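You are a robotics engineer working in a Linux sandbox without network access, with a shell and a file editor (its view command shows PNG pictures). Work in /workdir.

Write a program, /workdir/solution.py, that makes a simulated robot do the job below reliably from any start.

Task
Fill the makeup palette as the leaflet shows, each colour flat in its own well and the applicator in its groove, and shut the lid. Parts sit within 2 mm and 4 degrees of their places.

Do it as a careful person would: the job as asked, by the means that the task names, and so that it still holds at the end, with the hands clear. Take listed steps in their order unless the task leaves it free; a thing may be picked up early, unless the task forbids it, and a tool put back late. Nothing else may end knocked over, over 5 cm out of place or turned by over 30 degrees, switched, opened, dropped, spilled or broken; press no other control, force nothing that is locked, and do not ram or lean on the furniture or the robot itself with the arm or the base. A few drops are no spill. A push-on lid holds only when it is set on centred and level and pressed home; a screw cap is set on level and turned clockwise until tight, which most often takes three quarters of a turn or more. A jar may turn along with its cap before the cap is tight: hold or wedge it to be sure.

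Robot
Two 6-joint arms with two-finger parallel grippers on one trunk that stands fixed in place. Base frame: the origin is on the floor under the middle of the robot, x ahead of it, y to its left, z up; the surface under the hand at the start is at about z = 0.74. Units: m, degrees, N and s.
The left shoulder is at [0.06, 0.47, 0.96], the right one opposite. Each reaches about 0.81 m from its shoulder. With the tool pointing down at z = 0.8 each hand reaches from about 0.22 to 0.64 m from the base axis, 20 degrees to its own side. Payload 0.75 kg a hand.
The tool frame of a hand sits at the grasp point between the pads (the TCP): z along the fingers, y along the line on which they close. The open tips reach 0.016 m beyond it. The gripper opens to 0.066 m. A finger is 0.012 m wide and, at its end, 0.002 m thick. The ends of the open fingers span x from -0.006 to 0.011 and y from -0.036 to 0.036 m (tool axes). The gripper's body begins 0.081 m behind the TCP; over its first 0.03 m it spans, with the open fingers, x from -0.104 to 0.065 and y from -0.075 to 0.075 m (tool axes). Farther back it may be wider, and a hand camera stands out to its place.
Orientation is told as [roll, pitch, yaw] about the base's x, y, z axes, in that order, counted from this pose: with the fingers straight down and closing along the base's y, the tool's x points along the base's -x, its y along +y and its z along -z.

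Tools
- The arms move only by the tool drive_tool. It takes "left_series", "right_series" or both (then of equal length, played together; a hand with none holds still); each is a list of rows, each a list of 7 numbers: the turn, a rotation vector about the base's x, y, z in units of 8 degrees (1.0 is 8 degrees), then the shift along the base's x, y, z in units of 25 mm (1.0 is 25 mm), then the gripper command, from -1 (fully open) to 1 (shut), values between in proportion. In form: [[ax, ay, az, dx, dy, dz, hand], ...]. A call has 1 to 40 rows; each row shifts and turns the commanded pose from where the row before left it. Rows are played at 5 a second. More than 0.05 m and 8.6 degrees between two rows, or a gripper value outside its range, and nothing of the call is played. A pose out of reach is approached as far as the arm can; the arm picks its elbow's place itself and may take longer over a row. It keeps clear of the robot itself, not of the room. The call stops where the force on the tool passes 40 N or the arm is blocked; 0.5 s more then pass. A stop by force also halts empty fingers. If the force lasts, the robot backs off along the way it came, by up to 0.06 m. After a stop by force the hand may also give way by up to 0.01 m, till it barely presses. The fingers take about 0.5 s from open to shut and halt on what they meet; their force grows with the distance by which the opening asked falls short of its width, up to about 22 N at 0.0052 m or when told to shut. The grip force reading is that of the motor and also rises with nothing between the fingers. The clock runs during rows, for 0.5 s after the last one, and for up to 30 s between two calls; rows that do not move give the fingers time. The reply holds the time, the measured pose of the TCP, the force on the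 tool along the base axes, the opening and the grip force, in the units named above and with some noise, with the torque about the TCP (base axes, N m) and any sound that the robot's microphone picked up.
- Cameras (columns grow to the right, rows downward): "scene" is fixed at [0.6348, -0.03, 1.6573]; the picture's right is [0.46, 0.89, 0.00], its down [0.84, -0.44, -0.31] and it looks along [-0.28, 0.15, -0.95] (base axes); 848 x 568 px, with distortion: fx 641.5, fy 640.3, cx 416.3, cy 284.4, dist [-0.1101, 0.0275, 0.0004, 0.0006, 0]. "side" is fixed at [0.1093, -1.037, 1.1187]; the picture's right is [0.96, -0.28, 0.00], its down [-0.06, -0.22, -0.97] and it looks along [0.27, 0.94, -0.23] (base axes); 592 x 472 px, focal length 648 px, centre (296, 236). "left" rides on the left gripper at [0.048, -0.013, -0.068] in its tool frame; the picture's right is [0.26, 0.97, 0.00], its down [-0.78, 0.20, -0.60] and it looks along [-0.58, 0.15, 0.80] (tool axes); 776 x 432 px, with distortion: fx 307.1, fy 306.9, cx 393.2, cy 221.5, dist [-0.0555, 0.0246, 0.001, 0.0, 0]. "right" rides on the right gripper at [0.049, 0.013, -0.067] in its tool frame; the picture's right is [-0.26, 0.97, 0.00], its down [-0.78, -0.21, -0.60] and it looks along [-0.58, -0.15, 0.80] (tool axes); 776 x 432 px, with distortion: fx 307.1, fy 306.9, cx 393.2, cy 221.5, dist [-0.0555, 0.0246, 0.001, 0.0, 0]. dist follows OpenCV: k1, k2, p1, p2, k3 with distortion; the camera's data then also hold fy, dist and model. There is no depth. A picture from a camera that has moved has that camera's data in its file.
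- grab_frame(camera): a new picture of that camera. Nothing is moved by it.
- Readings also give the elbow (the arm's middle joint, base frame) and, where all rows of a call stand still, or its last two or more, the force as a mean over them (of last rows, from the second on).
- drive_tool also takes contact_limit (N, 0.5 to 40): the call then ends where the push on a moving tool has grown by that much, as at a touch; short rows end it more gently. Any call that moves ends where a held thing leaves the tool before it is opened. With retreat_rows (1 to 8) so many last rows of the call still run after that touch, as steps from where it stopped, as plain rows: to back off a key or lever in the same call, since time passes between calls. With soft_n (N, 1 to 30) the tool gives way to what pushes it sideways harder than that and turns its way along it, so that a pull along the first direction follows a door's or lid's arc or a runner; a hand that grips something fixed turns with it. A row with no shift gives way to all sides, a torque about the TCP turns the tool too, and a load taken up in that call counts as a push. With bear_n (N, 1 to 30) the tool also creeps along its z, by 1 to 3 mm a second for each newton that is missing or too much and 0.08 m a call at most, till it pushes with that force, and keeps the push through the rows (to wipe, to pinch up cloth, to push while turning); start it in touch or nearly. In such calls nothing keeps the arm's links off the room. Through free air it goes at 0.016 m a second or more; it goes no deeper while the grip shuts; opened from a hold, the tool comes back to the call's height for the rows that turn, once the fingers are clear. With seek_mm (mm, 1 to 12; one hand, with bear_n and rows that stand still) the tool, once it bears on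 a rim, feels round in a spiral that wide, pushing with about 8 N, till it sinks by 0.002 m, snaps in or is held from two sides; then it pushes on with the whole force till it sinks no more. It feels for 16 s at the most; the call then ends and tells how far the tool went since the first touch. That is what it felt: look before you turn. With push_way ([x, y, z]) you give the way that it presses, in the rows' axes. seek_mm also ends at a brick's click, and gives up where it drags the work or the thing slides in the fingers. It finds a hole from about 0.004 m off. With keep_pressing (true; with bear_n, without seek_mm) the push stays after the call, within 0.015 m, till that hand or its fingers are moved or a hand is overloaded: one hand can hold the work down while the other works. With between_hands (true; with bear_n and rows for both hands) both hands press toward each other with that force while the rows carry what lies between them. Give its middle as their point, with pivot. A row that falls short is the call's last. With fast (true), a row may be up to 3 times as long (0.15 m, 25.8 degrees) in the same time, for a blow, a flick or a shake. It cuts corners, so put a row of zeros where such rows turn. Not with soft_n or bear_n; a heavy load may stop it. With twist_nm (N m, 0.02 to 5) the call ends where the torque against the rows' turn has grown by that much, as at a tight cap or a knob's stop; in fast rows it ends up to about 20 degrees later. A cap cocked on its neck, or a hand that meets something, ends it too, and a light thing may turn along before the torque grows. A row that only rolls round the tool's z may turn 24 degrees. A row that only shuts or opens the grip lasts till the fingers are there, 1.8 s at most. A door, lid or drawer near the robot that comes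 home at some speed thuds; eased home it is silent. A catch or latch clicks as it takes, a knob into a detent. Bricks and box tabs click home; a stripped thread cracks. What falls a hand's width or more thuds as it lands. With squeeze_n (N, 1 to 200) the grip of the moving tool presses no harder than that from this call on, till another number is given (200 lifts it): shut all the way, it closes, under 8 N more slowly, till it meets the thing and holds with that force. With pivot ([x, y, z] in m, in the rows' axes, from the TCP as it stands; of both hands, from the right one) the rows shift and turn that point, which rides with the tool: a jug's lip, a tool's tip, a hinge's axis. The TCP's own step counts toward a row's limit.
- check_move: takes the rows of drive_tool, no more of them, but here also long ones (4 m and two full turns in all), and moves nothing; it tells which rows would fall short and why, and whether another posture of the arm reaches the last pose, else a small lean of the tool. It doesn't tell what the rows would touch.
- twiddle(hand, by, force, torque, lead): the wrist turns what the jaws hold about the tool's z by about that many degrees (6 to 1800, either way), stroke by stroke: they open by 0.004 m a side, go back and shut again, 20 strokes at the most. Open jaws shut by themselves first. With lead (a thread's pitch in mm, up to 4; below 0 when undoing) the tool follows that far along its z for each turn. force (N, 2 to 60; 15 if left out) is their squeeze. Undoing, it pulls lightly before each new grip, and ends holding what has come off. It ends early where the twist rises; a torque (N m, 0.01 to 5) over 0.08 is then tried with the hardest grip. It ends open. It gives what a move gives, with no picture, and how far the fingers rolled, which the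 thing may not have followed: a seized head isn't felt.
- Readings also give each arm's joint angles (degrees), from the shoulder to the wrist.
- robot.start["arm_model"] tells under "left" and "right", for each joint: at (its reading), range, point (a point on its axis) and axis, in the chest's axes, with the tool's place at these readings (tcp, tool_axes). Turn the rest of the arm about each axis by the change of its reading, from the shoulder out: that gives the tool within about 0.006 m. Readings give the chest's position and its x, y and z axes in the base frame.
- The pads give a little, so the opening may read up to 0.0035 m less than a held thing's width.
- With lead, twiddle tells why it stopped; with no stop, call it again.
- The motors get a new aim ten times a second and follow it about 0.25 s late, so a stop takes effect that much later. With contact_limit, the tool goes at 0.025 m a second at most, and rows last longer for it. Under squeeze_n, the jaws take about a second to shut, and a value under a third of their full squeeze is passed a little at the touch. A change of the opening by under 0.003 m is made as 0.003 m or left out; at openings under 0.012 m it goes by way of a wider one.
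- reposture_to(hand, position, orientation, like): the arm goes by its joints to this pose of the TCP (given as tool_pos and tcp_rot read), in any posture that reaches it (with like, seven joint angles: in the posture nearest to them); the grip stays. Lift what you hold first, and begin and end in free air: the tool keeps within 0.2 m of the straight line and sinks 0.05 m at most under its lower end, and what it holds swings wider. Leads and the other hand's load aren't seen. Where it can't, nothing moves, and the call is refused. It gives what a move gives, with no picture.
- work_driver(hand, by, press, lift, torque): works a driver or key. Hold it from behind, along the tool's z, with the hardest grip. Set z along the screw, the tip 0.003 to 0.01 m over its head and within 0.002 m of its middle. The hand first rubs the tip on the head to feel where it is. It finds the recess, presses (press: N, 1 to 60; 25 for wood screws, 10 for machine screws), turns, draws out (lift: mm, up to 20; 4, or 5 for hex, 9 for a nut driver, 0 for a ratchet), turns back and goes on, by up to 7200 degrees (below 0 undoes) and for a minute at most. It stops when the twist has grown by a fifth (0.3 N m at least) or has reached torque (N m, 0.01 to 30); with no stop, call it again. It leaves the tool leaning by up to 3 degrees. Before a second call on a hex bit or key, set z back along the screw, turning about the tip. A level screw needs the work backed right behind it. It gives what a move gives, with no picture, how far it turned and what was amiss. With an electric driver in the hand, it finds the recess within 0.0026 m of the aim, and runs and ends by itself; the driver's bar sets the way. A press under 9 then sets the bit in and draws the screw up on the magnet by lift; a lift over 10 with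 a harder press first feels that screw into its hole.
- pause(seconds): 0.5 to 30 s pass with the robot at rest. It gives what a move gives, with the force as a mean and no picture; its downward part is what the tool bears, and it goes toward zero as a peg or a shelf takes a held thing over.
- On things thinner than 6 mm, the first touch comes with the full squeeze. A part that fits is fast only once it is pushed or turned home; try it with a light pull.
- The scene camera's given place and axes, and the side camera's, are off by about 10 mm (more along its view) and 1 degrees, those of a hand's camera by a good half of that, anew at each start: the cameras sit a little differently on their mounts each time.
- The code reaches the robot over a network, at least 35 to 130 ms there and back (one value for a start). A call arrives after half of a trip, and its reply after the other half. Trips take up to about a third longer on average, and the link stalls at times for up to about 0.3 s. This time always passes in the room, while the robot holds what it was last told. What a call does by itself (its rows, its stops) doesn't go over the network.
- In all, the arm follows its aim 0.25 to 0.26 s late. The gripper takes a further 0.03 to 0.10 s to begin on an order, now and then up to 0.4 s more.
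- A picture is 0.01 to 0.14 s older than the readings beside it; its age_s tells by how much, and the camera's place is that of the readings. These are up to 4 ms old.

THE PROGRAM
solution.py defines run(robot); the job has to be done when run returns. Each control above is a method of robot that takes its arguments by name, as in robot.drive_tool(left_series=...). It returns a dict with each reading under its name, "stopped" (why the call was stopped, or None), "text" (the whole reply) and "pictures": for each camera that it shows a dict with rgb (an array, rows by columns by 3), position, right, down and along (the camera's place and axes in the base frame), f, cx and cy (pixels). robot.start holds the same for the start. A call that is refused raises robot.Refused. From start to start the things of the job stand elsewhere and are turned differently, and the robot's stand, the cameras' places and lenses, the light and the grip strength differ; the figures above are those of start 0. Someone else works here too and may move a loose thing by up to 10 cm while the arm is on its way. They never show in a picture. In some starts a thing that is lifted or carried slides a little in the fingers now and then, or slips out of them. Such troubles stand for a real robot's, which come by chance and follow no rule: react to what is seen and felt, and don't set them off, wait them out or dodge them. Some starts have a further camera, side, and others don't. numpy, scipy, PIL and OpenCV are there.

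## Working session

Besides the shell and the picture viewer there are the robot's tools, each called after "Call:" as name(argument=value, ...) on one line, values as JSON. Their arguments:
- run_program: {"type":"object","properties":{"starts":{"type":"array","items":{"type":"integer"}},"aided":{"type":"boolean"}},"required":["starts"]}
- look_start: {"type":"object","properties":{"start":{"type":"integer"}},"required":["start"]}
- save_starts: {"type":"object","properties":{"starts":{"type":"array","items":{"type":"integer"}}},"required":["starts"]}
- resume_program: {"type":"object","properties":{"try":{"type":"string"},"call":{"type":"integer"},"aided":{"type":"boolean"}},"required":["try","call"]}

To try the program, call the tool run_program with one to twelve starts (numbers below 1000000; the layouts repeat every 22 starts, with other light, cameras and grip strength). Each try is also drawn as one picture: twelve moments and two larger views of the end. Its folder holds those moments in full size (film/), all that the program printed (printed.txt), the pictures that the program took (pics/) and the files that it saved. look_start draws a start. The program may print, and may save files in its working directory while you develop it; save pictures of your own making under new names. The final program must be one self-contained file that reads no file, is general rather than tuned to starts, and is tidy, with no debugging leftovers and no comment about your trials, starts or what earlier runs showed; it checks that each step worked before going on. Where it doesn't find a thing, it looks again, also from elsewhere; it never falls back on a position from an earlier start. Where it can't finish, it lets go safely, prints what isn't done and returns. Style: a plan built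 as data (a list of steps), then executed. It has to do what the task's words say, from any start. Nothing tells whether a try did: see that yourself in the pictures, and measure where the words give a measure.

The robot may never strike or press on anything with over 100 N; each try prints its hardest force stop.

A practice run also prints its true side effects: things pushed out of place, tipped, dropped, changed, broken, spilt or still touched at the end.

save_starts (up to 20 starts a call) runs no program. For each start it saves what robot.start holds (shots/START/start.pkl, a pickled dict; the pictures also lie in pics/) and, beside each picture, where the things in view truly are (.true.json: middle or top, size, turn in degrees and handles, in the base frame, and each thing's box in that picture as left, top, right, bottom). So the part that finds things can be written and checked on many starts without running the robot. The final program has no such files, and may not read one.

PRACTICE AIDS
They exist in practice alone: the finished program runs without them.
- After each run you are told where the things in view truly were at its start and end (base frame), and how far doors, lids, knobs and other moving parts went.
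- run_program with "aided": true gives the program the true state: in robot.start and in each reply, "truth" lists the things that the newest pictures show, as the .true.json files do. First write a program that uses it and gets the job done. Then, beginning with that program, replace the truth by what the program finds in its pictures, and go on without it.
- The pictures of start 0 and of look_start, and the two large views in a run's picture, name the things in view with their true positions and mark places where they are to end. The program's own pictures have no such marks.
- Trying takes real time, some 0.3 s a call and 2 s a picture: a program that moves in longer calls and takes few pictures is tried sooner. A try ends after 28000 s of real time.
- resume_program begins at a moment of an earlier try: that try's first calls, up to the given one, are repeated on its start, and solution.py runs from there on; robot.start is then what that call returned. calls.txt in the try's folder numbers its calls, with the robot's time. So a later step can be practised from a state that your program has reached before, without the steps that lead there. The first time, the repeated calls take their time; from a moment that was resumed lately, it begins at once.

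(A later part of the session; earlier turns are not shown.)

Call:
run_program(starts=[112,113,114,115,116,117,118,119,120,121,125,147], aided=false)

```text
start 112: the program ran to its end; ended at 999 s after 616 calls; force stops 0; side effects: none; picture: runs/029_start112/film.png
truly, at the start (base frame, m): makeup palette middle [0.456, 0.009, 0.748], turned -97.0 degrees; white eyeshadow pan middle [0.465, 0.16, 0.76], turned -90.0 degrees; yellow eyeshadow pan middle [0.41, 0.16, 0.76], turned -90.0 degrees; orange eyeshadow pan middle [0.52, 0.215, 0.76], turned -90.0 degrees; red eyeshadow pan middle [0.41, 0.27, 0.76], turned -90.0 degrees; purple eyeshadow pan middle [0.52, 0.16, 0.76], turned -90.0 degrees; blue eyeshadow pan middle [0.465, 0.27, 0.76], turned -90.0 degrees; green eyeshadow pan middle [0.41, 0.215, 0.76], turned -90.0 degrees; brown eyeshadow pan middle [0.52, 0.27, 0.76], turned -90.0 degrees; black eyeshadow pan middle [0.465, 0.215, 0.76], turned -90.0 degrees; highlighter pan middle [0.465, -0.17, 0.76], turned -87.0 degrees; blusher pan middle [0.41, -0.17, 0.76], turned -87.0 degrees; bronzer pan middle [0.52, -0.17, 0.76], turned -87.0 degrees; applicator middle [0.465, -0.235, 0.76], turned 0.0 degrees; palette lid middle [0.56, -0.003, 0.82], turned to 112.8 degrees (shut 0.0, open 115.0); blusher board middle [0.465, -0.195, 0.748], turned -90.0 degrees
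truly, at the end (base frame, m): makeup palette middle [0.458, 0.005, 0.748], turned -97.0 degrees; white eyeshadow pan middle [0.508, 0.068, 0.753], turned -108.0 degrees; yellow eyeshadow pan middle [0.504, 0.032, 0.753], turned -109.0 degrees; orange eyeshadow pan middle [0.499, -0.003, 0.753], turned -128.0 degrees; red eyeshadow pan middle [0.472, 0.072, 0.753], turned -127.0 degrees; purple eyeshadow pan middle [0.468, 0.037, 0.753], turned -108.0 degrees; blue eyeshadow pan middle [0.463, 0.001, 0.753], turned -139.0 degrees; green eyeshadow pan middle [0.436, 0.077, 0.753], turned -116.0 degrees; brown eyeshadow pan middle [0.432, 0.04, 0.753], turned -128.0 degrees; black eyeshadow pan middle [0.428, 0.005, 0.753], turned -128.0 degrees; highlighter pan middle [0.492, -0.058, 0.753], turned -96.0 degrees; blusher pan middle [0.457, -0.053, 0.753], turned -97.0 degrees; bronzer pan middle [0.421, -0.049, 0.753], turned -96.0 degrees; applicator middle [0.4, 0.013, 0.753], turned -97.0 degrees; blue towel middle [0.326, -0.736, 0.745], its own corners [[0.321, -0.791, 0.748], [0.191, -0.905, 0.743], [0.433, -0.907, 0.743], [0.479, -0.609, 0.743]], 72% lying open; eyeshadow board middle [0.465, 0.215, 0.748], turned -90.0 degrees
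truly, parts that move: palette lid turns from 0 (shut) to 115 (open) degrees: 112.8 at the start, -0 to 115 on the way, -0 at the end
The palette is filled and shut.

start 113: the program ran to its end; ended at 1227 s after 661 calls; force stops 0; side effects: none; picture: runs/029_start113/film.png
truly, at the start (base frame, m): makeup palette middle [0.507, -0.055, 0.748], turned -95.0 degrees; white eyeshadow pan middle [0.515, 0.11, 0.76], turned -90.0 degrees; yellow eyeshadow pan middle [0.46, 0.11, 0.76], turned -90.0 degrees; orange eyeshadow pan middle [0.57, 0.165, 0.76], turned -90.0 degrees; red eyeshadow pan middle [0.46, 0.22, 0.76], turned -90.0 degrees; purple eyeshadow pan middle [0.57, 0.11, 0.76], turned -90.0 degrees; blue eyeshadow pan middle [0.515, 0.22, 0.76], turned -90.0 degrees; green eyeshadow pan middle [0.46, 0.165, 0.76], turned -90.0 degrees; brown eyeshadow pan middle [0.57, 0.22, 0.76], turned -90.0 degrees; black eyeshadow pan middle [0.515, 0.165, 0.76], turned -90.0 degrees; highlighter pan middle [0.529, -0.217, 0.76], turned -86.0 degrees; blusher pan middle [0.474, -0.218, 0.76], turned -86.0 degrees; bronzer pan middle [0.584, -0.216, 0.76], turned -86.0 degrees; applicator middle [0.53, -0.282, 0.76], turned 1.0 degrees; eyeshadow board middle [0.515, 0.165, 0.748], turned -90.0 degrees; palette lid middle [0.611, -0.064, 0.82], turned to 112.8 degrees (shut 0.0, open 115.0)
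truly, at the end (base frame, m): makeup palette middle [0.513, -0.055, 0.748], turned -95.0 degrees; white eyeshadow pan middle [0.56, 0.009, 0.753], turned -111.0 degrees; yellow eyeshadow pan middle [0.558, -0.027, 0.753], turned -126.0 degrees; orange eyeshadow pan middle [0.554, -0.063, 0.753], turned -136.0 degrees; red eyeshadow pan middle [0.525, 0.012, 0.753], turned -114.0 degrees; purple eyeshadow pan middle [0.522, -0.023, 0.753], turned -119.0 degrees; blue eyeshadow pan middle [0.518, -0.059, 0.753], turned -137.0 degrees; green eyeshadow pan middle [0.489, 0.015, 0.753], turned -105.0 degrees; brown eyeshadow pan middle [0.486, -0.021, 0.753], turned -126.0 degrees; black eyeshadow pan middle [0.482, -0.056, 0.753], turned -132.0 degrees; highlighter pan middle [0.549, -0.117, 0.753], turned -95.0 degrees; blusher pan middle [0.513, -0.113, 0.753], turned -95.0 degrees; bronzer pan middle [0.477, -0.11, 0.753], turned -95.0 degrees; applicator middle [0.454, -0.049, 0.753], turned -95.0 degrees; blue towel middle [0.376, -0.786, 0.745], its own corners [[0.37, -0.841, 0.748], [0.241, -0.955, 0.743], [0.483, -0.957, 0.743], [0.529, -0.659, 0.743]], 72% lying open; blusher board middle [0.529, -0.242, 0.748], turned -89.0 degrees
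truly, parts that move: palette lid turns from 0 (shut) to 115 (open) degrees: 112.8 at the start, -0 to 115 on the way, -0 at the end
The palette is filled and shut.

start 114: the program ran to its end; ended at 3546 s after 1457 calls; force stops 0; side effects: none; picture: runs/029_start114/film.png
truly, at the start (base frame, m): makeup palette middle [0.478, -0.127, 0.748], turned -171.0 degrees; white eyeshadow pan middle [0.465, 0.01, 0.76], turned -90.0 degrees; yellow eyeshadow pan middle [0.41, 0.01, 0.76], turned -90.0 degrees; orange eyeshadow pan middle [0.52, 0.065, 0.76], turned -90.0 degrees; red eyeshadow pan middle [0.41, 0.12, 0.76], turned -90.0 degrees; purple eyeshadow pan middle [0.52, 0.01, 0.76], turned -90.0 degrees; blue eyeshadow pan middle [0.465, 0.12, 0.76], turned -90.0 degrees; green eyeshadow pan middle [0.41, 0.065, 0.76], turned -90.0 degrees; brown eyeshadow pan middle [0.52, 0.12, 0.76], turned -90.0 degrees; black eyeshadow pan middle [0.465, 0.065, 0.76], turned -90.0 degrees; highlighter pan middle [0.464, -0.307, 0.76], turned -85.0 degrees; blusher pan middle [0.409, -0.31, 0.76], turned -85.0 degrees; bronzer pan middle [0.519, -0.305, 0.76], turned -85.0 degrees; applicator middle [0.467, -0.372, 0.76], turned 2.0 degrees; palette lid middle [0.494, -0.232, 0.82], turned to 113.5 degrees (shut 0.0, open 115.0); blusher board middle [0.465, -0.332, 0.748], turned -88.0 degrees
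truly, at the end (base frame, m): makeup palette middle [0.498, -0.113, 0.748], turned -164.0 degrees; white eyeshadow pan middle [0.575, -0.135, 0.753], turned -133.0 degrees; yellow eyeshadow pan middle [0.541, -0.145, 0.753], turned -144.0 degrees; orange eyeshadow pan middle [0.506, -0.155, 0.753], turned -171.0 degrees; red eyeshadow pan middle [0.565, -0.1, 0.753], turned -127.0 degrees; purple eyeshadow pan middle [0.53, -0.11, 0.753], turned -111.0 degrees; blue eyeshadow pan middle [0.496, -0.121, 0.753], turned -126.0 degrees; green eyeshadow pan middle [0.556, -0.066, 0.753], turned -99.0 degrees; brown eyeshadow pan middle [0.521, -0.075, 0.753], turned -58.0 degrees; black eyeshadow pan middle [0.486, -0.085, 0.753], turned -114.0 degrees; highlighter pan middle [0.453, -0.17, 0.753], turned 16.0 degrees; blusher pan middle [0.263, -0.218, 0.744], turned 0.0 degrees; bronzer pan middle [0.434, -0.1, 0.753], turned -163.0 degrees; applicator middle [0.481, -0.057, 0.753], turned -164.0 degrees; blusher board middle [0.465, -0.332, 0.748], turned -88.0 degrees; palette lid middle [0.524, -0.205, 0.825], turned to 104.4 degrees (shut 0.0, open 115.0)
truly, parts that move: palette lid turns from 0 (shut) to 115 (open) degrees: 113.5 at the start, 99.6 to 115 on the way, 104.4 at the end
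put in the highlighter: the right arm fell short
put in the highlighter: the right arm fell short
put in the highlighter: the palette is not where it was
put in the blusher: the right arm was stopped: stopped in row 33 (right hand): the held thing left the tool; the commanded pose is now the measured one
put in the blusher: the overturned pan is not where it was
put in the blusher: the overturned pan is not where it was
put in the blusher: the overturned pan is not where it was
put in the blusher: the overturned pan is not where it was
put in the blusher: the blusher is nowhere to be seen
put in the blusher: the overturned pan is not where it was
put in the blusher: the overturned pan is not where it was
check that every part lies in its place: the overturned pan is not where it was
check that every part lies in its place: the overturned pan is not where it was
check that every part lies in its place: the blusher is nowhere to be seen
check that every part lies in its place: the overturned pan is not where it was
check that every part lies in its place: the overturned pan is not where it was
check that every part lies in its place: the blusher is nowhere to be seen
check that every part lies in its place: the overturned pan is not where it was
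check that every part lies in its place: the overturned pan is not where it was
Not done: the blusher is not in its place; the applicator is not in its place; the lid is not shut

start 115: the program ran to its end; ended at 1034 s after 596 calls; force stops 0; side effects: none; picture: runs/029_start115/film.png
truly, at the start (base frame, m): makeup palette middle [0.487, -0.051, 0.748], turned -95.0 degrees; white eyeshadow pan middle [0.521, 0.11, 0.76], turned -85.0 degrees; yellow eyeshadow pan middle [0.467, 0.105, 0.76], turned -85.0 degrees; orange eyeshadow pan middle [0.572, 0.169, 0.76], turned -85.0 degrees; red eyeshadow pan middle [0.458, 0.215, 0.76], turned -85.0 degrees; purple eyeshadow pan middle [0.576, 0.114, 0.76], turned -85.0 degrees; blue eyeshadow pan middle [0.512, 0.219, 0.76], turned -85.0 degrees; green eyeshadow pan middle [0.462, 0.16, 0.76], turned -85.0 degrees; brown eyeshadow pan middle [0.567, 0.224, 0.76], turned -85.0 degrees; black eyeshadow pan middle [0.517, 0.164, 0.76], turned -85.0 degrees; highlighter pan middle [0.515, -0.22, 0.76], turned -87.0 degrees; blusher pan middle [0.46, -0.22, 0.76], turned -87.0 degrees; bronzer pan middle [0.57, -0.22, 0.76], turned -87.0 degrees; applicator middle [0.515, -0.285, 0.76], turned 0.0 degrees; eyeshadow board middle [0.517, 0.164, 0.748], turned -85.0 degrees; palette lid middle [0.591, -0.061, 0.82], turned to 112.8 degrees (shut 0.0, open 115.0)
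truly, at the end (base frame, m): makeup palette middle [0.487, -0.057, 0.748], turned -95.0 degrees; white eyeshadow pan middle [0.534, 0.008, 0.753], turned -108.0 degrees; yellow eyeshadow pan middle [0.531, -0.028, 0.753], turned -98.0 degrees; orange eyeshadow pan middle [0.528, -0.064, 0.753], turned -139.0 degrees; red eyeshadow pan middle [0.498, 0.011, 0.753], turned -119.0 degrees; purple eyeshadow pan middle [0.495, -0.025, 0.753], turned -114.0 degrees; blue eyeshadow pan middle [0.492, -0.061, 0.753], turned -128.0 degrees; green eyeshadow pan middle [0.462, 0.014, 0.753], turned -117.0 degrees; brown eyeshadow pan middle [0.459, -0.021, 0.753], turned -122.0 degrees; black eyeshadow pan middle [0.457, -0.058, 0.753], turned -119.0 degrees; highlighter pan middle [0.523, -0.118, 0.753], turned -95.0 degrees; blusher pan middle [0.488, -0.115, 0.753], turned -94.0 degrees; bronzer pan middle [0.452, -0.111, 0.753], turned -95.0 degrees; applicator middle [0.428, -0.051, 0.753], turned -95.0 degrees; blue towel middle [0.376, -0.786, 0.745], its own corners [[0.37, -0.841, 0.748], [0.241, -0.955, 0.743], [0.483, -0.957, 0.743], [0.529, -0.659, 0.743]], 72% lying open; blusher board middle [0.515, -0.245, 0.748], turned -90.0 degrees
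truly, parts that move: palette lid turns from 0 (shut) to 115 (open) degrees: 112.8 at the start, -0 to 115 on the way, -0 at the end
The palette is filled and shut.

start 116: the program ran to its end; ended at 1273 s after 724 calls; force stops 0; side effects: none; picture: runs/029_start116/film.png
truly, at the start (base frame, m): makeup palette middle [0.464, -0.099, 0.748], turned -97.0 degrees; white eyeshadow pan middle [0.481, 0.059, 0.76], turned -91.0 degrees; yellow eyeshadow pan middle [0.426, 0.061, 0.76], turned -91.0 degrees; orange eyeshadow pan middle [0.538, 0.113, 0.76], turned -91.0 degrees; red eyeshadow pan middle [0.429, 0.171, 0.76], turned -91.0 degrees; purple eyeshadow pan middle [0.536, 0.058, 0.76], turned -91.0 degrees; blue eyeshadow pan middle [0.484, 0.169, 0.76], turned -91.0 degrees; green eyeshadow pan middle [0.428, 0.116, 0.76], turned -91.0 degrees; brown eyeshadow pan middle [0.539, 0.168, 0.76], turned -91.0 degrees; black eyeshadow pan middle [0.483, 0.114, 0.76], turned -91.0 degrees; highlighter pan middle [0.471, -0.271, 0.76], turned -85.0 degrees; blusher pan middle [0.416, -0.273, 0.76], turned -85.0 degrees; bronzer pan middle [0.526, -0.269, 0.76], turned -85.0 degrees; applicator middle [0.473, -0.336, 0.76], turned 2.0 degrees; palette lid middle [0.569, -0.112, 0.82], turned to 112.8 degrees (shut 0.0, open 115.0); blusher board middle [0.472, -0.296, 0.748], turned -88.0 degrees
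truly, at the end (base frame, m): makeup palette middle [0.47, -0.1, 0.748], turned -96.0 degrees; white eyeshadow pan middle [0.518, -0.037, 0.753], turned -127.0 degrees; yellow eyeshadow pan middle [0.515, -0.072, 0.753], turned -118.0 degrees; orange eyeshadow pan middle [0.511, -0.108, 0.753], turned -177.0 degrees; red eyeshadow pan middle [0.483, -0.033, 0.753], turned -83.0 degrees; purple eyeshadow pan middle [0.479, -0.068, 0.753], turned -99.0 degrees; blue eyeshadow pan middle [0.475, -0.105, 0.753], turned -74.0 degrees; green eyeshadow pan middle [0.448, -0.029, 0.753], turned -88.0 degrees; brown eyeshadow pan middle [0.444, -0.065, 0.753], turned -99.0 degrees; black eyeshadow pan middle [0.439, -0.101, 0.753], turned -77.0 degrees; highlighter pan middle [0.505, -0.163, 0.753], turned -96.0 degrees; blusher pan middle [0.47, -0.158, 0.753], turned -96.0 degrees; bronzer pan middle [0.433, -0.154, 0.753], turned -96.0 degrees; applicator middle [0.412, -0.093, 0.753], turned 84.0 degrees; blusher board middle [0.472, -0.296, 0.748], turned -88.0 degrees; heater plug middle [0.604, -0.36, 0.748], turned 90.0 degrees
truly, parts that move: palette lid turns from 0 (shut) to 115 (open) degrees: 112.8 at the start, -0 to 115 on the way, -0 at the end
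put in the purple: the purple doesn't lie flat in its well
The palette is filled and shut.

start 117: the program ran to its end; ended at 1508 s after 851 calls; force stops 0; side effects: none; picture: runs/029_start117/film.png
truly, at the start (base frame, m): makeup palette middle [0.503, -0.092, 0.748], turned -97.0 degrees; white eyeshadow pan middle [0.515, 0.06, 0.76], turned -90.0 degrees; yellow eyeshadow pan middle [0.46, 0.06, 0.76], turned -90.0 degrees; orange eyeshadow pan middle [0.57, 0.115, 0.76], turned -90.0 degrees; red eyeshadow pan middle [0.46, 0.17, 0.76], turned -90.0 degrees; purple eyeshadow pan middle [0.57, 0.06, 0.76], turned -90.0 degrees; blue eyeshadow pan middle [0.515, 0.17, 0.76], turned -90.0 degrees; green eyeshadow pan middle [0.46, 0.115, 0.76], turned -90.0 degrees; brown eyeshadow pan middle [0.57, 0.17, 0.76], turned -90.0 degrees; black eyeshadow pan middle [0.515, 0.115, 0.76], turned -90.0 degrees; highlighter pan middle [0.522, -0.262, 0.76], turned -82.0 degrees; blusher pan middle [0.468, -0.267, 0.76], turned -82.0 degrees; bronzer pan middle [0.577, -0.257, 0.76], turned -82.0 degrees; applicator middle [0.528, -0.327, 0.76], turned 5.0 degrees; eyeshadow board middle [0.515, 0.115, 0.748], turned -90.0 degrees; palette lid middle [0.607, -0.105, 0.82], turned to 112.8 degrees (shut 0.0, open 115.0)
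truly, at the end (base frame, m): makeup palette middle [0.511, -0.09, 0.748], turned -97.0 degrees; white eyeshadow pan middle [0.56, -0.028, 0.753], turned -106.0 degrees; yellow eyeshadow pan middle [0.556, -0.063, 0.753], turned -116.0 degrees; orange eyeshadow pan middle [0.551, -0.099, 0.753], turned -125.0 degrees; red eyeshadow pan middle [0.524, -0.023, 0.753], turned -76.0 degrees; purple eyeshadow pan middle [0.521, -0.059, 0.753], turned -88.0 degrees; blue eyeshadow pan middle [0.516, -0.095, 0.753], turned -136.0 degrees; green eyeshadow pan middle [0.489, -0.018, 0.753], turned -108.0 degrees; brown eyeshadow pan middle [0.484, -0.054, 0.753], turned -129.0 degrees; black eyeshadow pan middle [0.48, -0.09, 0.753], turned -127.0 degrees; highlighter pan middle [0.545, -0.152, 0.753], turned -97.0 degrees; blusher pan middle [0.509, -0.148, 0.753], turned -97.0 degrees; bronzer pan middle [0.474, -0.144, 0.753], turned -96.0 degrees; applicator middle [0.452, -0.083, 0.753], turned -97.0 degrees; blusher board middle [0.525, -0.287, 0.748], turned -85.0 degrees
truly, parts that move: palette lid turns from 0 (shut) to 115 (open) degrees: 112.8 at the start, -0 to 115 on the way, -0 at the end
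put in the blusher: the blusher doesn't lie flat in its well
The palette is filled and shut.

start 118: the program ran to its end; ended at 1025 s after 593 calls; force stops 0; side effects: none; picture: runs/029_start118/film.png
truly, at the start (base frame, m): makeup palette middle [0.505, 0.041, 0.748], turned -97.0 degrees; white eyeshadow pan middle [0.515, 0.21, 0.76], turned -90.0 degrees; yellow eyeshadow pan middle [0.46, 0.21, 0.76], turned -90.0 degrees; orange eyeshadow pan middle [0.57, 0.265, 0.76], turned -90.0 degrees; red eyeshadow pan middle [0.46, 0.32, 0.76], turned -90.0 degrees; purple eyeshadow pan middle [0.57, 0.21, 0.76], turned -90.0 degrees; blue eyeshadow pan middle [0.515, 0.32, 0.76], turned -90.0 degrees; green eyeshadow pan middle [0.46, 0.265, 0.76], turned -90.0 degrees; brown eyeshadow pan middle [0.57, 0.32, 0.76], turned -90.0 degrees; black eyeshadow pan middle [0.515, 0.265, 0.76], turned -90.0 degrees; highlighter pan middle [0.515, -0.12, 0.76], turned -87.0 degrees; blusher pan middle [0.46, -0.12, 0.76], turned -87.0 degrees; bronzer pan middle [0.57, -0.12, 0.76], turned -87.0 degrees; applicator middle [0.515, -0.185, 0.76], turned 0.0 degrees; eyeshadow board middle [0.515, 0.265, 0.748], turned -90.0 degrees; blusher board middle [0.515, -0.145, 0.748], turned -90.0 degrees
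truly, at the end (base frame, m): makeup palette middle [0.511, 0.035, 0.748], turned -97.0 degrees; white eyeshadow pan middle [0.561, 0.098, 0.753], turned -106.0 degrees; yellow eyeshadow pan middle [0.556, 0.062, 0.753], turned -124.0 degrees; orange eyeshadow pan middle [0.551, 0.026, 0.753], turned -127.0 degrees; red eyeshadow pan middle [0.525, 0.102, 0.753], turned -126.0 degrees; purple eyeshadow pan middle [0.521, 0.067, 0.753], turned -107.0 degrees; blue eyeshadow pan middle [0.516, 0.031, 0.753], turned -139.0 degrees; green eyeshadow pan middle [0.489, 0.107, 0.753], turned -119.0 degrees; brown eyeshadow pan middle [0.485, 0.072, 0.753], turned -139.0 degrees; black eyeshadow pan middle [0.48, 0.036, 0.753], turned -132.0 degrees; highlighter pan middle [0.544, -0.027, 0.753], turned -97.0 degrees; blusher pan middle [0.509, -0.023, 0.753], turned -97.0 degrees; bronzer pan middle [0.473, -0.019, 0.753], turned -97.0 degrees; applicator middle [0.452, 0.042, 0.753], turned 83.0 degrees; blue towel middle [0.376, -0.686, 0.745], its own corners [[0.37, -0.741, 0.748], [0.241, -0.855, 0.743], [0.483, -0.857, 0.743], [0.529, -0.559, 0.743]], 72% lying open; eyeshadow board middle [0.515, 0.265, 0.748], turned -90.0 degrees
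truly, parts that move: palette lid turns from 0 (shut) to 115 (open) degrees: 112.8 at the start, -0 to 115 on the way, -0 at the end
The palette is filled and shut.

start 119: the program ran to its end; ended at 1063 s after 614 calls; force stops 0; side effects: none; picture: runs/029_start119/film.png
truly, at the start (base frame, m): makeup palette middle [0.492, -0.046, 0.748], turned -87.0 degrees; white eyeshadow pan middle [0.521, 0.112, 0.76], turned -93.0 degrees; yellow eyeshadow pan middle [0.466, 0.115, 0.76], turned -93.0 degrees; orange eyeshadow pan middle [0.579, 0.164, 0.76], turned -93.0 degrees; red eyeshadow pan middle [0.472, 0.225, 0.76], turned -93.0 degrees; purple eyeshadow pan middle [0.576, 0.109, 0.76], turned -93.0 degrees; blue eyeshadow pan middle [0.527, 0.222, 0.76], turned -93.0 degrees; green eyeshadow pan middle [0.469, 0.17, 0.76], turned -93.0 degrees; brown eyeshadow pan middle [0.582, 0.219, 0.76], turned -93.0 degrees; black eyeshadow pan middle [0.524, 0.167, 0.76], turned -93.0 degrees; highlighter pan middle [0.515, -0.22, 0.76], turned -87.0 degrees; blusher pan middle [0.46, -0.22, 0.76], turned -87.0 degrees; bronzer pan middle [0.57, -0.22, 0.76], turned -87.0 degrees; applicator middle [0.515, -0.285, 0.76], turned 0.0 degrees; palette lid middle [0.597, -0.04, 0.82], turned to 112.8 degrees (shut 0.0, open 115.0); blusher board middle [0.515, -0.245, 0.748], turned -90.0 degrees
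truly, at the end (base frame, m): makeup palette middle [0.497, -0.047, 0.748], turned -86.0 degrees; white eyeshadow pan middle [0.534, 0.023, 0.753], turned -105.0 degrees; yellow eyeshadow pan middle [0.536, -0.013, 0.753], turned -112.0 degrees; orange eyeshadow pan middle [0.539, -0.049, 0.753], turned -123.0 degrees; red eyeshadow pan middle [0.499, 0.021, 0.753], turned -119.0 degrees; purple eyeshadow pan middle [0.501, -0.015, 0.753], turned -101.0 degrees; blue eyeshadow pan middle [0.503, -0.051, 0.753], turned -141.0 degrees; green eyeshadow pan middle [0.462, 0.018, 0.753], turned -112.0 degrees; brown eyeshadow pan middle [0.465, -0.018, 0.753], turned -129.0 degrees; black eyeshadow pan middle [0.467, -0.053, 0.753], turned -136.0 degrees; highlighter pan middle [0.542, -0.102, 0.753], turned -86.0 degrees; blusher pan middle [0.506, -0.105, 0.753], turned -86.0 degrees; bronzer pan middle [0.47, -0.107, 0.753], turned -86.0 degrees; applicator middle [0.438, -0.05, 0.753], turned -86.0 degrees; blue towel middle [0.376, -0.786, 0.745], its own corners [[0.37, -0.841, 0.748], [0.241, -0.955, 0.743], [0.483, -0.957, 0.743], [0.529, -0.659, 0.743]], 72% lying open; blusher board middle [0.515, -0.245, 0.748], turned -90.0 degrees
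truly, parts that move: palette lid turns from 0 (shut) to 115 (open) degrees: 112.8 at the start, -0 to 115 on the way, -0 at the end
The palette is filled and shut.

start 120: the program ran to its end; ended at 1725 s after 884 calls; force stops 0; side effects: none; picture: runs/029_start120/film.png
truly, at the start (base frame, m): makeup palette middle [0.453, -0.036, 0.748], turned 175.0 degrees; white eyeshadow pan middle [0.465, 0.11, 0.76], turned -90.0 degrees; yellow eyeshadow pan middle [0.41, 0.11, 0.76], turned -90.0 degrees; orange eyeshadow pan middle [0.52, 0.165, 0.76], turned -90.0 degrees; red eyeshadow pan middle [0.41, 0.22, 0.76], turned -90.0 degrees; purple eyeshadow pan middle [0.52, 0.11, 0.76], turned -90.0 degrees; blue eyeshadow pan middle [0.465, 0.22, 0.76], turned -90.0 degrees; green eyeshadow pan middle [0.41, 0.165, 0.76], turned -90.0 degrees; brown eyeshadow pan middle [0.52, 0.22, 0.76], turned -90.0 degrees; black eyeshadow pan middle [0.465, 0.165, 0.76], turned -90.0 degrees; highlighter pan middle [0.468, -0.214, 0.76], turned -88.0 degrees; blusher pan middle [0.413, -0.213, 0.76], turned -88.0 degrees; bronzer pan middle [0.523, -0.215, 0.76], turned -88.0 degrees; applicator middle [0.467, -0.279, 0.76], turned -1.0 degrees; palette lid middle [0.444, -0.141, 0.82], turned to 113.5 degrees (shut 0.0, open 115.0); eyeshadow board middle [0.465, 0.165, 0.748], turned -90.0 degrees
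truly, at the end (base frame, m): makeup palette middle [0.454, -0.036, 0.748], turned 175.0 degrees; white eyeshadow pan middle [0.518, -0.083, 0.753], turned -156.0 degrees; yellow eyeshadow pan middle [0.482, -0.081, 0.753], turned -74.0 degrees; orange eyeshadow pan middle [0.446, -0.077, 0.753], turned -112.0 degrees; red eyeshadow pan middle [0.521, -0.047, 0.753], turned -56.0 degrees; purple eyeshadow pan middle [0.485, -0.045, 0.753], turned -85.0 degrees; blue eyeshadow pan middle [0.449, -0.041, 0.753], turned -100.0 degrees; green eyeshadow pan middle [0.524, -0.012, 0.753], turned -74.0 degrees; brown eyeshadow pan middle [0.488, -0.008, 0.753], turned -94.0 degrees; black eyeshadow pan middle [0.452, -0.006, 0.753], turned -116.0 degrees; highlighter pan middle [0.393, -0.073, 0.753], turned -5.0 degrees; blusher pan middle [0.395, -0.037, 0.753], turned 175.0 degrees; bronzer pan middle [0.398, -0.001, 0.753], turned 175.0 degrees; applicator middle [0.459, 0.022, 0.753], turned -4.0 degrees; blusher board middle [0.468, -0.239, 0.748], turned -91.0 degrees; blue towel middle [0.326, -0.786, 0.745], its own corners [[0.32, -0.841, 0.748], [0.191, -0.955, 0.743], [0.433, -0.957, 0.743], [0.479, -0.659, 0.743]], 72% lying open
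truly, parts that move: palette lid turns from 0 (shut) to 115 (open) degrees: 113.5 at the start, -0 to 115 on the way, -0 at the end
put in the orange: the orange doesn't lie flat in its well
put in the black: the black doesn't lie flat in its well
put in the applicator: the applicator doesn't lie flat in its well
The palette is filled and shut.

start 121: the program ran to its end; ended at 1418 s after 822 calls; force stops 0; side effects: none; picture: runs/029_start121/film.png
truly, at the start (base frame, m): makeup palette middle [0.511, -0.005, 0.748], turned -96.0 degrees; white eyeshadow pan middle [0.515, 0.16, 0.76], turned -90.0 degrees; yellow eyeshadow pan middle [0.46, 0.16, 0.76], turned -90.0 degrees; orange eyeshadow pan middle [0.57, 0.215, 0.76], turned -90.0 degrees; red eyeshadow pan middle [0.46, 0.27, 0.76], turned -90.0 degrees; purple eyeshadow pan middle [0.57, 0.16, 0.76], turned -90.0 degrees; blue eyeshadow pan middle [0.515, 0.27, 0.76], turned -90.0 degrees; green eyeshadow pan middle [0.46, 0.215, 0.76], turned -90.0 degrees; brown eyeshadow pan middle [0.57, 0.27, 0.76], turned -90.0 degrees; black eyeshadow pan middle [0.515, 0.215, 0.76], turned -90.0 degrees; highlighter pan middle [0.515, -0.17, 0.76], turned -87.0 degrees; blusher pan middle [0.46, -0.17, 0.76], turned -87.0 degrees; bronzer pan middle [0.57, -0.17, 0.76], turned -87.0 degrees; applicator middle [0.515, -0.235, 0.76], turned 0.0 degrees; eyeshadow board middle [0.515, 0.215, 0.748], turned -90.0 degrees; palette lid middle [0.615, -0.017, 0.82], turned to 112.8 degrees (shut 0.0, open 115.0)
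truly, at the end (base frame, m): makeup palette middle [0.514, -0.013, 0.748], turned -97.0 degrees; white eyeshadow pan middle [0.564, 0.05, 0.753], turned -110.0 degrees; yellow eyeshadow pan middle [0.56, 0.014, 0.753], turned -120.0 degrees; orange eyeshadow pan middle [0.555, -0.022, 0.753], turned -128.0 degrees; red eyeshadow pan middle [0.528, 0.054, 0.753], turned -129.0 degrees; purple eyeshadow pan middle [0.524, 0.017, 0.753], turned -108.0 degrees; blue eyeshadow pan middle [0.52, -0.017, 0.753], turned -142.0 degrees; green eyeshadow pan middle [0.493, 0.058, 0.753], turned -101.0 degrees; brown eyeshadow pan middle [0.488, 0.023, 0.753], turned -123.0 degrees; black eyeshadow pan middle [0.484, -0.014, 0.753], turned -127.0 degrees; highlighter pan middle [0.549, -0.076, 0.753], turned -96.0 degrees; blusher pan middle [0.512, -0.072, 0.753], turned -97.0 degrees; bronzer pan middle [0.477, -0.067, 0.753], turned -97.0 degrees; applicator middle [0.456, -0.005, 0.753], turned -97.0 degrees; blue towel middle [0.376, -0.736, 0.745], its own corners [[0.37, -0.791, 0.748], [0.241, -0.905, 0.743], [0.483, -0.907, 0.743], [0.529, -0.609, 0.743]], 72% lying open; eyeshadow board middle [0.515, 0.215, 0.748], turned -90.0 degrees
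truly, parts that move: palette lid turns from 0 (shut) to 115 (open) degrees: 112.8 at the start, -0 to 115 on the way, -0 at the end
put in the yellow: the yellow doesn't lie flat in its well
put in the green: the green doesn't lie flat in its well
The palette is filled and shut.

start 125: the program ran to its end; ended at 2189 s after 1055 calls; force stops 0; side effects: none; picture: runs/029_start125/film.png
truly, at the start (base frame, m): makeup palette middle [0.536, 0.007, 0.748], turned 79.0 degrees; white eyeshadow pan middle [0.515, 0.16, 0.76], turned -90.0 degrees; yellow eyeshadow pan middle [0.46, 0.16, 0.76], turned -90.0 degrees; orange eyeshadow pan middle [0.57, 0.215, 0.76], turned -90.0 degrees; red eyeshadow pan middle [0.46, 0.27, 0.76], turned -90.0 degrees; purple eyeshadow pan middle [0.57, 0.16, 0.76], turned -90.0 degrees; blue eyeshadow pan middle [0.515, 0.27, 0.76], turned -90.0 degrees; green eyeshadow pan middle [0.46, 0.215, 0.76], turned -90.0 degrees; brown eyeshadow pan middle [0.57, 0.27, 0.76], turned -90.0 degrees; black eyeshadow pan middle [0.515, 0.215, 0.76], turned -90.0 degrees; highlighter pan middle [0.525, -0.164, 0.76], turned -85.0 degrees; blusher pan middle [0.47, -0.166, 0.76], turned -85.0 degrees; bronzer pan middle [0.58, -0.162, 0.76], turned -85.0 degrees; applicator middle [0.527, -0.229, 0.76], turned 2.0 degrees; palette lid middle [0.432, 0.027, 0.82], turned to 113.5 degrees (shut 0.0, open 115.0); eyeshadow board middle [0.515, 0.215, 0.748], turned -90.0 degrees
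truly, at the end (base frame, m): makeup palette middle [0.539, 0.007, 0.748], turned 80.0 degrees; white eyeshadow pan middle [0.486, -0.053, 0.753], turned -113.0 degrees; yellow eyeshadow pan middle [0.492, -0.017, 0.753], turned -112.0 degrees; orange eyeshadow pan middle [0.498, 0.018, 0.753], turned -132.0 degrees; red eyeshadow pan middle [0.521, -0.059, 0.753], turned -125.0 degrees; purple eyeshadow pan middle [0.527, -0.024, 0.753], turned -149.0 degrees; blue eyeshadow pan middle [0.534, 0.012, 0.753], turned -72.0 degrees; green eyeshadow pan middle [0.557, -0.065, 0.753], turned -138.0 degrees; brown eyeshadow pan middle [0.563, -0.029, 0.753], turned -179.0 degrees; black eyeshadow pan middle [0.569, 0.005, 0.753], turned -91.0 degrees; highlighter pan middle [0.525, -0.164, 0.76], turned -85.0 degrees; blusher pan middle [0.544, 0.066, 0.753], turned -100.0 degrees; bronzer pan middle [0.579, 0.06, 0.753], turned -100.0 degrees; applicator middle [0.527, -0.229, 0.76], turned 2.0 degrees; blue towel middle [0.376, -0.736, 0.745], its own corners [[0.37, -0.791, 0.748], [0.241, -0.905, 0.743], [0.483, -0.907, 0.743], [0.529, -0.609, 0.743]], 72% lying open; eyeshadow board middle [0.515, 0.215, 0.748], turned -90.0 degrees
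truly, parts that move: palette lid turns from 0 (shut) to 115 (open) degrees: 113.5 at the start, 113.5 to 115 on the way, 115 at the end
better place for the palette
bring the wells and the lid within reach: there is no better place for the palette
put in the green: the green doesn't go into its well
put in the highlighter: there is no better place for the palette
put in the highlighter: there is no better place for the palette
put in the highlighter: there is no better place for the palette
put in the highlighter: there is no better place for the palette
put in the highlighter: there is no better place for the palette
put in the highlighter: there is no better place for the palette
put in the highlighter: there is no better place for the palette
put in the highlighter: there is no better place for the palette
keep the lid within reach: there is no better place for the palette
keep the lid within reach: there is no better place for the palette
keep the lid within reach: there is no better place for the palette
keep the lid within reach: there is no better place for the palette
keep the lid within reach: there is no better place for the palette
keep the lid within reach: there is no better place for the palette
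keep the lid within reach: there is no better place for the palette
keep the lid within reach: there is no better place for the palette
put in the applicator: there is no better place for the palette
put in the applicator: there is no better place for the palette
put in the applicator: there is no better place for the palette
put in the applicator: there is no better place for the palette
put in the applicator: there is no better place for the palette
put in the applicator: there is no better place for the palette
put in the applicator: there is no better place for the palette
put in the applicator: there is no better place for the palette
check that every part lies in its place: there is no better place for the palette
check that every part lies in its place: there is no better place for the palette
check that every part lies in its place: there is no better place for the palette
check that every part lies in its place: there is no better place for the palette
check that every part lies in its place: there is no better place for the palette
check that every part lies in its place: there is no better place for the palette
check that every part lies in its place: there is no better place for the palette
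check that every part lies in its place: there is no better place for the palette
Not done: the highlighter is not in its place; the applicator is not in its place; the lid is not shut

start 147: the program ran to its end; ended at 2187 s after 1107 calls; force stops 0; side effects: none; picture: runs/029_start147/film.png
truly, at the start (base frame, m): makeup palette middle [0.536, 0.007, 0.748], turned 79.0 degrees; white eyeshadow pan middle [0.515, 0.16, 0.76], turned -90.0 degrees; yellow eyeshadow pan middle [0.46, 0.16, 0.76], turned -90.0 degrees; orange eyeshadow pan middle [0.57, 0.215, 0.76], turned -90.0 degrees; red eyeshadow pan middle [0.46, 0.27, 0.76], turned -90.0 degrees; purple eyeshadow pan middle [0.57, 0.16, 0.76], turned -90.0 degrees; blue eyeshadow pan middle [0.515, 0.27, 0.76], turned -90.0 degrees; green eyeshadow pan middle [0.46, 0.215, 0.76], turned -90.0 degrees; brown eyeshadow pan middle [0.57, 0.27, 0.76], turned -90.0 degrees; black eyeshadow pan middle [0.515, 0.215, 0.76], turned -90.0 degrees; highlighter pan middle [0.525, -0.164, 0.76], turned -85.0 degrees; blusher pan middle [0.47, -0.166, 0.76], turned -85.0 degrees; bronzer pan middle [0.58, -0.162, 0.76], turned -85.0 degrees; applicator middle [0.527, -0.229, 0.76], turned 2.0 degrees; palette lid middle [0.432, 0.027, 0.82], turned to 113.5 degrees (shut 0.0, open 115.0); eyeshadow board middle [0.515, 0.215, 0.748], turned -90.0 degrees
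truly, at the end (base frame, m): makeup palette middle [0.433, -0.023, 0.748], turned 106.0 degrees; white eyeshadow pan middle [0.411, -0.1, 0.753], turned -75.0 degrees; yellow eyeshadow pan middle [0.402, -0.066, 0.753], turned -66.0 degrees; orange eyeshadow pan middle [0.391, -0.031, 0.753], turned -115.0 degrees; red eyeshadow pan middle [0.446, -0.09, 0.753], turned -54.0 degrees; purple eyeshadow pan middle [0.436, -0.056, 0.753], turned -73.0 degrees; blue eyeshadow pan middle [0.425, -0.021, 0.753], turned -72.0 degrees; green eyeshadow pan middle [0.481, -0.08, 0.753], turned -59.0 degrees; brown eyeshadow pan middle [0.47, -0.045, 0.753], turned -83.0 degrees; black eyeshadow pan middle [0.46, -0.011, 0.753], turned -75.0 degrees; highlighter pan middle [0.376, 0.021, 0.753], turned -74.0 degrees; blusher pan middle [0.411, 0.031, 0.753], turned -74.0 degrees; bronzer pan middle [0.446, 0.041, 0.753], turned -74.0 degrees; applicator middle [0.489, -0.008, 0.753], turned -75.0 degrees; blue towel middle [0.376, -0.736, 0.745], its own corners [[0.37, -0.791, 0.748], [0.241, -0.905, 0.743], [0.483, -0.907, 0.743], [0.529, -0.609, 0.743]], 72% lying open; eyeshadow board middle [0.515, 0.215, 0.748], turned -90.0 degrees
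truly, parts that move: palette lid turns from 0 (shut) to 115 (open) degrees: 113.5 at the start, -0 to 115 on the way, -0 at the end
bring the wells and the lid within reach: the left arm was stopped: stopped in row 17 (left hand): the held thing left the tool; the commanded pose is now the measured one
put in the white: the white doesn't lie flat in its well
put in the red: the left arm was stopped: stopped in row 22 (left hand): the held thing left the tool; the commanded pose is now the measured one
put in the green: the left arm was stopped: stopped in row 24 (left hand): the held thing left the tool; the commanded pose is now the measured one
put in the highlighter: no hand can bring the highlighter to its well
put in the highlighter: no hand can bring the highlighter to its well
The palette is filled and shut.
```

View /workdir/runs/029_start114/film.png

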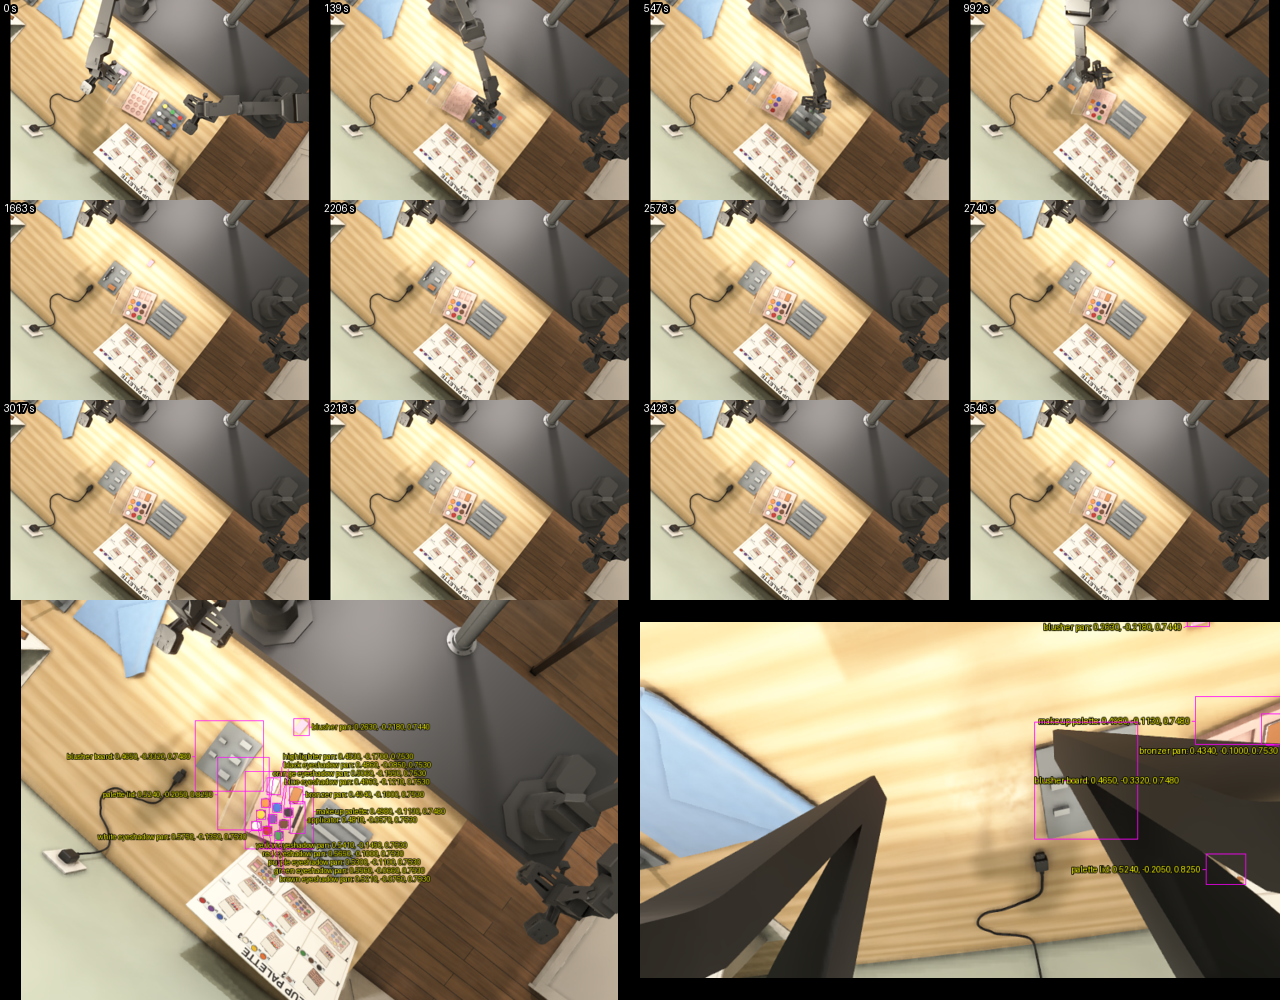

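```bash
cd /workdir; for s in 114 125 147; do ls runs/029_start$s/pics | grep png | sort -n | sed 's/.png//; s/_scene/S/; s/_left/L/; s/_right/R/' | tr '\n' ' '; echo; echo; done; head -20 runs/029_start125/printed.txt; cat dev/state.py dev/mk.py dev/ds.py | cut -c1-250
```

```text
000L 000R 000S 000_side 007S 011R 013R 015R 018R 021R 028L 031L 033L 036L 038L 042S 047R 050R 070R 072R 088R 090R 094R 096R 113R 115R 132R 134R 138R 140R 178R 180R 200R 202R 206R 208R 230R 233R 251R 253R 256R 258R 274R 276R 290R 311R 313R 317R 319R 336R 338R 353R 355R 359R 361R 376R 379R 390R 406R 408R 411S 415L 417L 454R 456R 473R 475R 493R 495R 498R 500R 524R 526R 541R 543R 545S 548R 550R 587S 590R 592R 629S 632R 634R 668R 670R 685R 706S 710L 715R 717S 720R 722R 734R 736R 754R 756R 760R 762R 780S 785L 788L 792R 796L 800R 802S 806L 809L 813L 816L 821R 823R 825S 829L 832L 836R 840L 844R 846S 850L 853L 856L 860R 862R 864S 868L 871L 875R 879L 883R 885S 889L 892L 897R 900R 902R 904S 908L 911L 915R 919L 923R 925S 929L 932L 936L 941R 943R 945S 949L 952L 956R 960L 964R 966S 970L 973L 977R 981L 985R 988R 990R 992S 996L 999L 1003R 1007L 1011R 1013S 1017L 1020L 1024L 1029R 1032R 1034R 1036S 1040L 1043L 1047R 1051L 1055R 1057S 1061L 1064L 1069R 1071R 1077R 1079R 1098R 1101R 1115R 1117R 1121R 1123R 1139R 1141R 1157R 1159R 1163S 1166R 1168R 1170S 1174L 1177L 1181R 1185L 1189R 1191S 1195L 1198L 1202L 1204S 1207R 1209R 1211S 1215L 1218L 1222R 1226L 1230R 1232S 1236L 1239L 1244R 1247S 1250R 1252R 1254S 1258L 1261L 1265R 1269L 1273R 1275S 1279L 1282L 1286R 1290L 1294R 1296S 1299R 1301R 1303S 1307L 1310L 1314R 1318L 1322R 1324S 1328L 1331L 1334L 1336S 1339R 1341R 1343S 1347L 1350L 1354R 1358L 1362R 1364S 1368L 1371L 1375L 1378S 1381R 1383R 1385S 1389L 1392L 1396R 1400L 1404R 1406S 1410L 1413L 1417R 1421L 1425R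 1427S 1430R 1432R 1434S 1438L 1441L 1445R 1449L 1453R 1455S 1459L 1462L 1465L 1467S 1470R 1472R 1474S 1478L 1481L 1485R 1489L 1493R 1495S 1499L 1502L 1507R 

000L 000R 000S 000_side 007S 012R 014R 017R 019R 025R 033L 036L 038L 040L 047L 051S 052S 056L 058L 100R 102R 131R 133R 153R 155R 158S 162L 164L 203S 208R 210R 227R 229R 245R 247R 251S 254L 256L 289S 293R 295R 308R 310R 321R 338R 340R 343S 346L 348L 384R 386R 399R 402R 414R 416R 419S 423L 425L 478R 480R 496R 498R 513R 515R 520L 522L 538L 540L 554L 556L 560S 563L 565L 600R 602R 651R 653R 663R 682R 692R 726R 728R 747R 750R 766R 768R 771S 774L 776L 814R 816R 828R 830R 848R 850R 856L 858L 874L 876L 893L 895L 898S 899S 900S 901S 902S 903S 904S 905S 906S 909R 911R 955L 957L 973L 975L 990L 992L 995S 999R 1001R 1045S 1048L 1050L 1065L 1067L 1082L 1084L 1087S 1088S 1089S 1090S 1091S 1092S 1093S 1094S 1095S 1096S 1097S 1098S 1099S 1100S 1101S 1102S 1103S 1104S 1105S 1106S 1107S 1108S 1109S 1110S 

000L 000R 000S 000_side 007S 012R 014R 017R 019R 025R 033L 036L 038L 041L 047L 051S 056L 058L 084S 089L 093S 094S 098L 100L 118L 121L 137L 139L 147R 149R 153S 158R 160R 197R 199R 216R 218R 229R 248R 250R 256L 258L 274L 277L 292L 294L 298L 300L 316L 318L 333L 335L 338L 340L 359S 360S 365R 367R 488R 490R 506R 509R 524R 526R 532L 534L 551L 553L 570L 573L 576L 578L 593L 595L 611L 613L 616L 618L 636S 637S 642R 644R 682R 684R 698R 700R 715R 717R 722L 724L 739L 741L 756L 758L 761L 763L 777L 779L 793L 795L 799S 803L 805L 832S 836R 839R 842S 843S 847L 849L 875S 879R 882S 883S 887R 889R 926L 928L 943L 945L 961L 963L 969R 971R 985R 987R 1002R 1023R 1025R 1028R 1030R 1049R 1051R 1067R 1069R 1072S 1076R 1078R 1116R 1118R 1133R 1135R 1147R 1149R 1152S 

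bring the wells and the lid within reach: there is no better place for the palette
bring the wells and the lid within reach: there is no better place for the palette
bring the wells and the lid within reach: there is no better place for the palette
bring the wells and the lid within reach: there is no better place for the palette
bring the wells and the lid within reach: there is no better place for the palette
bring the wells and the lid within reach: there is no better place for the palette
bring the wells and the lid within reach: there is no better place for the palette
bring the wells and the lid within reach: there is no better place for the palette
put in the green: the green doesn't go into its well
put in the highlighter: there is no better place for the palette
put in the highlighter: there is no better place for the palette
put in the highlighter: there is no better place for the palette
put in the highlighter: there is no better place for the palette
put in the highlighter: there is no better place for the palette
put in the highlighter: there is no better place for the palette
put in the highlighter: there is no better place for the palette
put in the highlighter: there is no better place for the palette
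keep the lid within reach: there is no better place for the palette
keep the lid within reach: there is no better place for the palette
keep the lid within reach: there is no better place for the palette
import pickle,types,glob,numpy as np
from PIL import Image
src=''.join(open(f).read() for f in sorted(glob.glob('/workdir/src/[a-z]_*.py'))); exec(src)
def dbg(*a,level=1): pass
np.set_printoptions(suppress=True,precision=1,linewidth=200,legacy='1.25')
def state(n):
    d=pickle.load(open(f'/workdir/tmp/st_{n}.pkl','rb')); run=sorted(glob.glob(f'/workdir/runs/*_start{n}'))[-1]
    L=pickle.load(open(run+'/log.pkl','rb')); r=types.SimpleNamespace(start=L[0][2])
    job=Job(r)
    for a,e,rd in zip(job.arms,d['errors'],d['reading']): a.errors=e; a.reading=rd
    for p,q in zip(job.parts,d['poses']): p.pose=q
    job.sight.palette=d['palette']; job.sight.palette_is_sure=True
    t=Table.__new__(Table); t.__dict__=d['table']; job.sight.table=t
    job.survey=lambda *a,**k:None
    return job
exec(open('/workdir/dev/x1.py').read().split("if __name__")[0])
def mk(s):
    arms,parts,W,view,found,tr=setup(s); job=Job(arms[0].robot)
    for p,q in zip(job.parts,parts): p.pose=q.pose
    job.sight.palette=W; job.sight.palette_is_sure=True
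    job.sight.table=Table(view,W,np.median([p.pose[0,3] for p in parts if p.pose is not None])+55)
    n=int((np.min([p.pose[0,3] for p in parts if p.pose is not None])-45-70)/4)
    x=70+4.*np.arange(n); job.sight.table.gaps[:n]=np.clip(np.minimum(x-245,70+4*n+15-x),0,200)[:,None]
    job.survey=lambda:None
    return job,W
exec(open('/workdir/dev/lib.py').read())
from replay import Fake
PARTS=[Part(*r) for r in LEAFLET]
def shots(runs,step=1):
    """yields run, call, view, state, {part name: true pose in the program's frame}"""
    for run in runs:
        R=Fake('/workdir/runs/'+run,0); S=pickle.load(open(f'/workdir/runs/{run}/states.pkl','rb')); T={}
        for i,e in enumerate(R.L):
            for t in e[2].get('truth',[]) or []: T[t['name']]=t
            if i in S and S[i]['gain'] is not None and i>32 and i%step==0:
                s=S[i]; v=View(R.picture(i),s['camera'],s['gain']).hiding(s['tool'],finger_hulls(s['width']))
                M=levelled(s['palette'],754)@inv(tpose(T['makeup palette']))
                yield run,i,v,s,{p.name:M@tpose(T[tname(p)]) for p in PARTS if tname(p) in T}
def shown(v,p,T): return sample(v.free,v.project(T,p.outline(1)[0])[None]).mean()
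RUNS=['014_start0','014_start1','014_start4','012_start0','012_start2']
```

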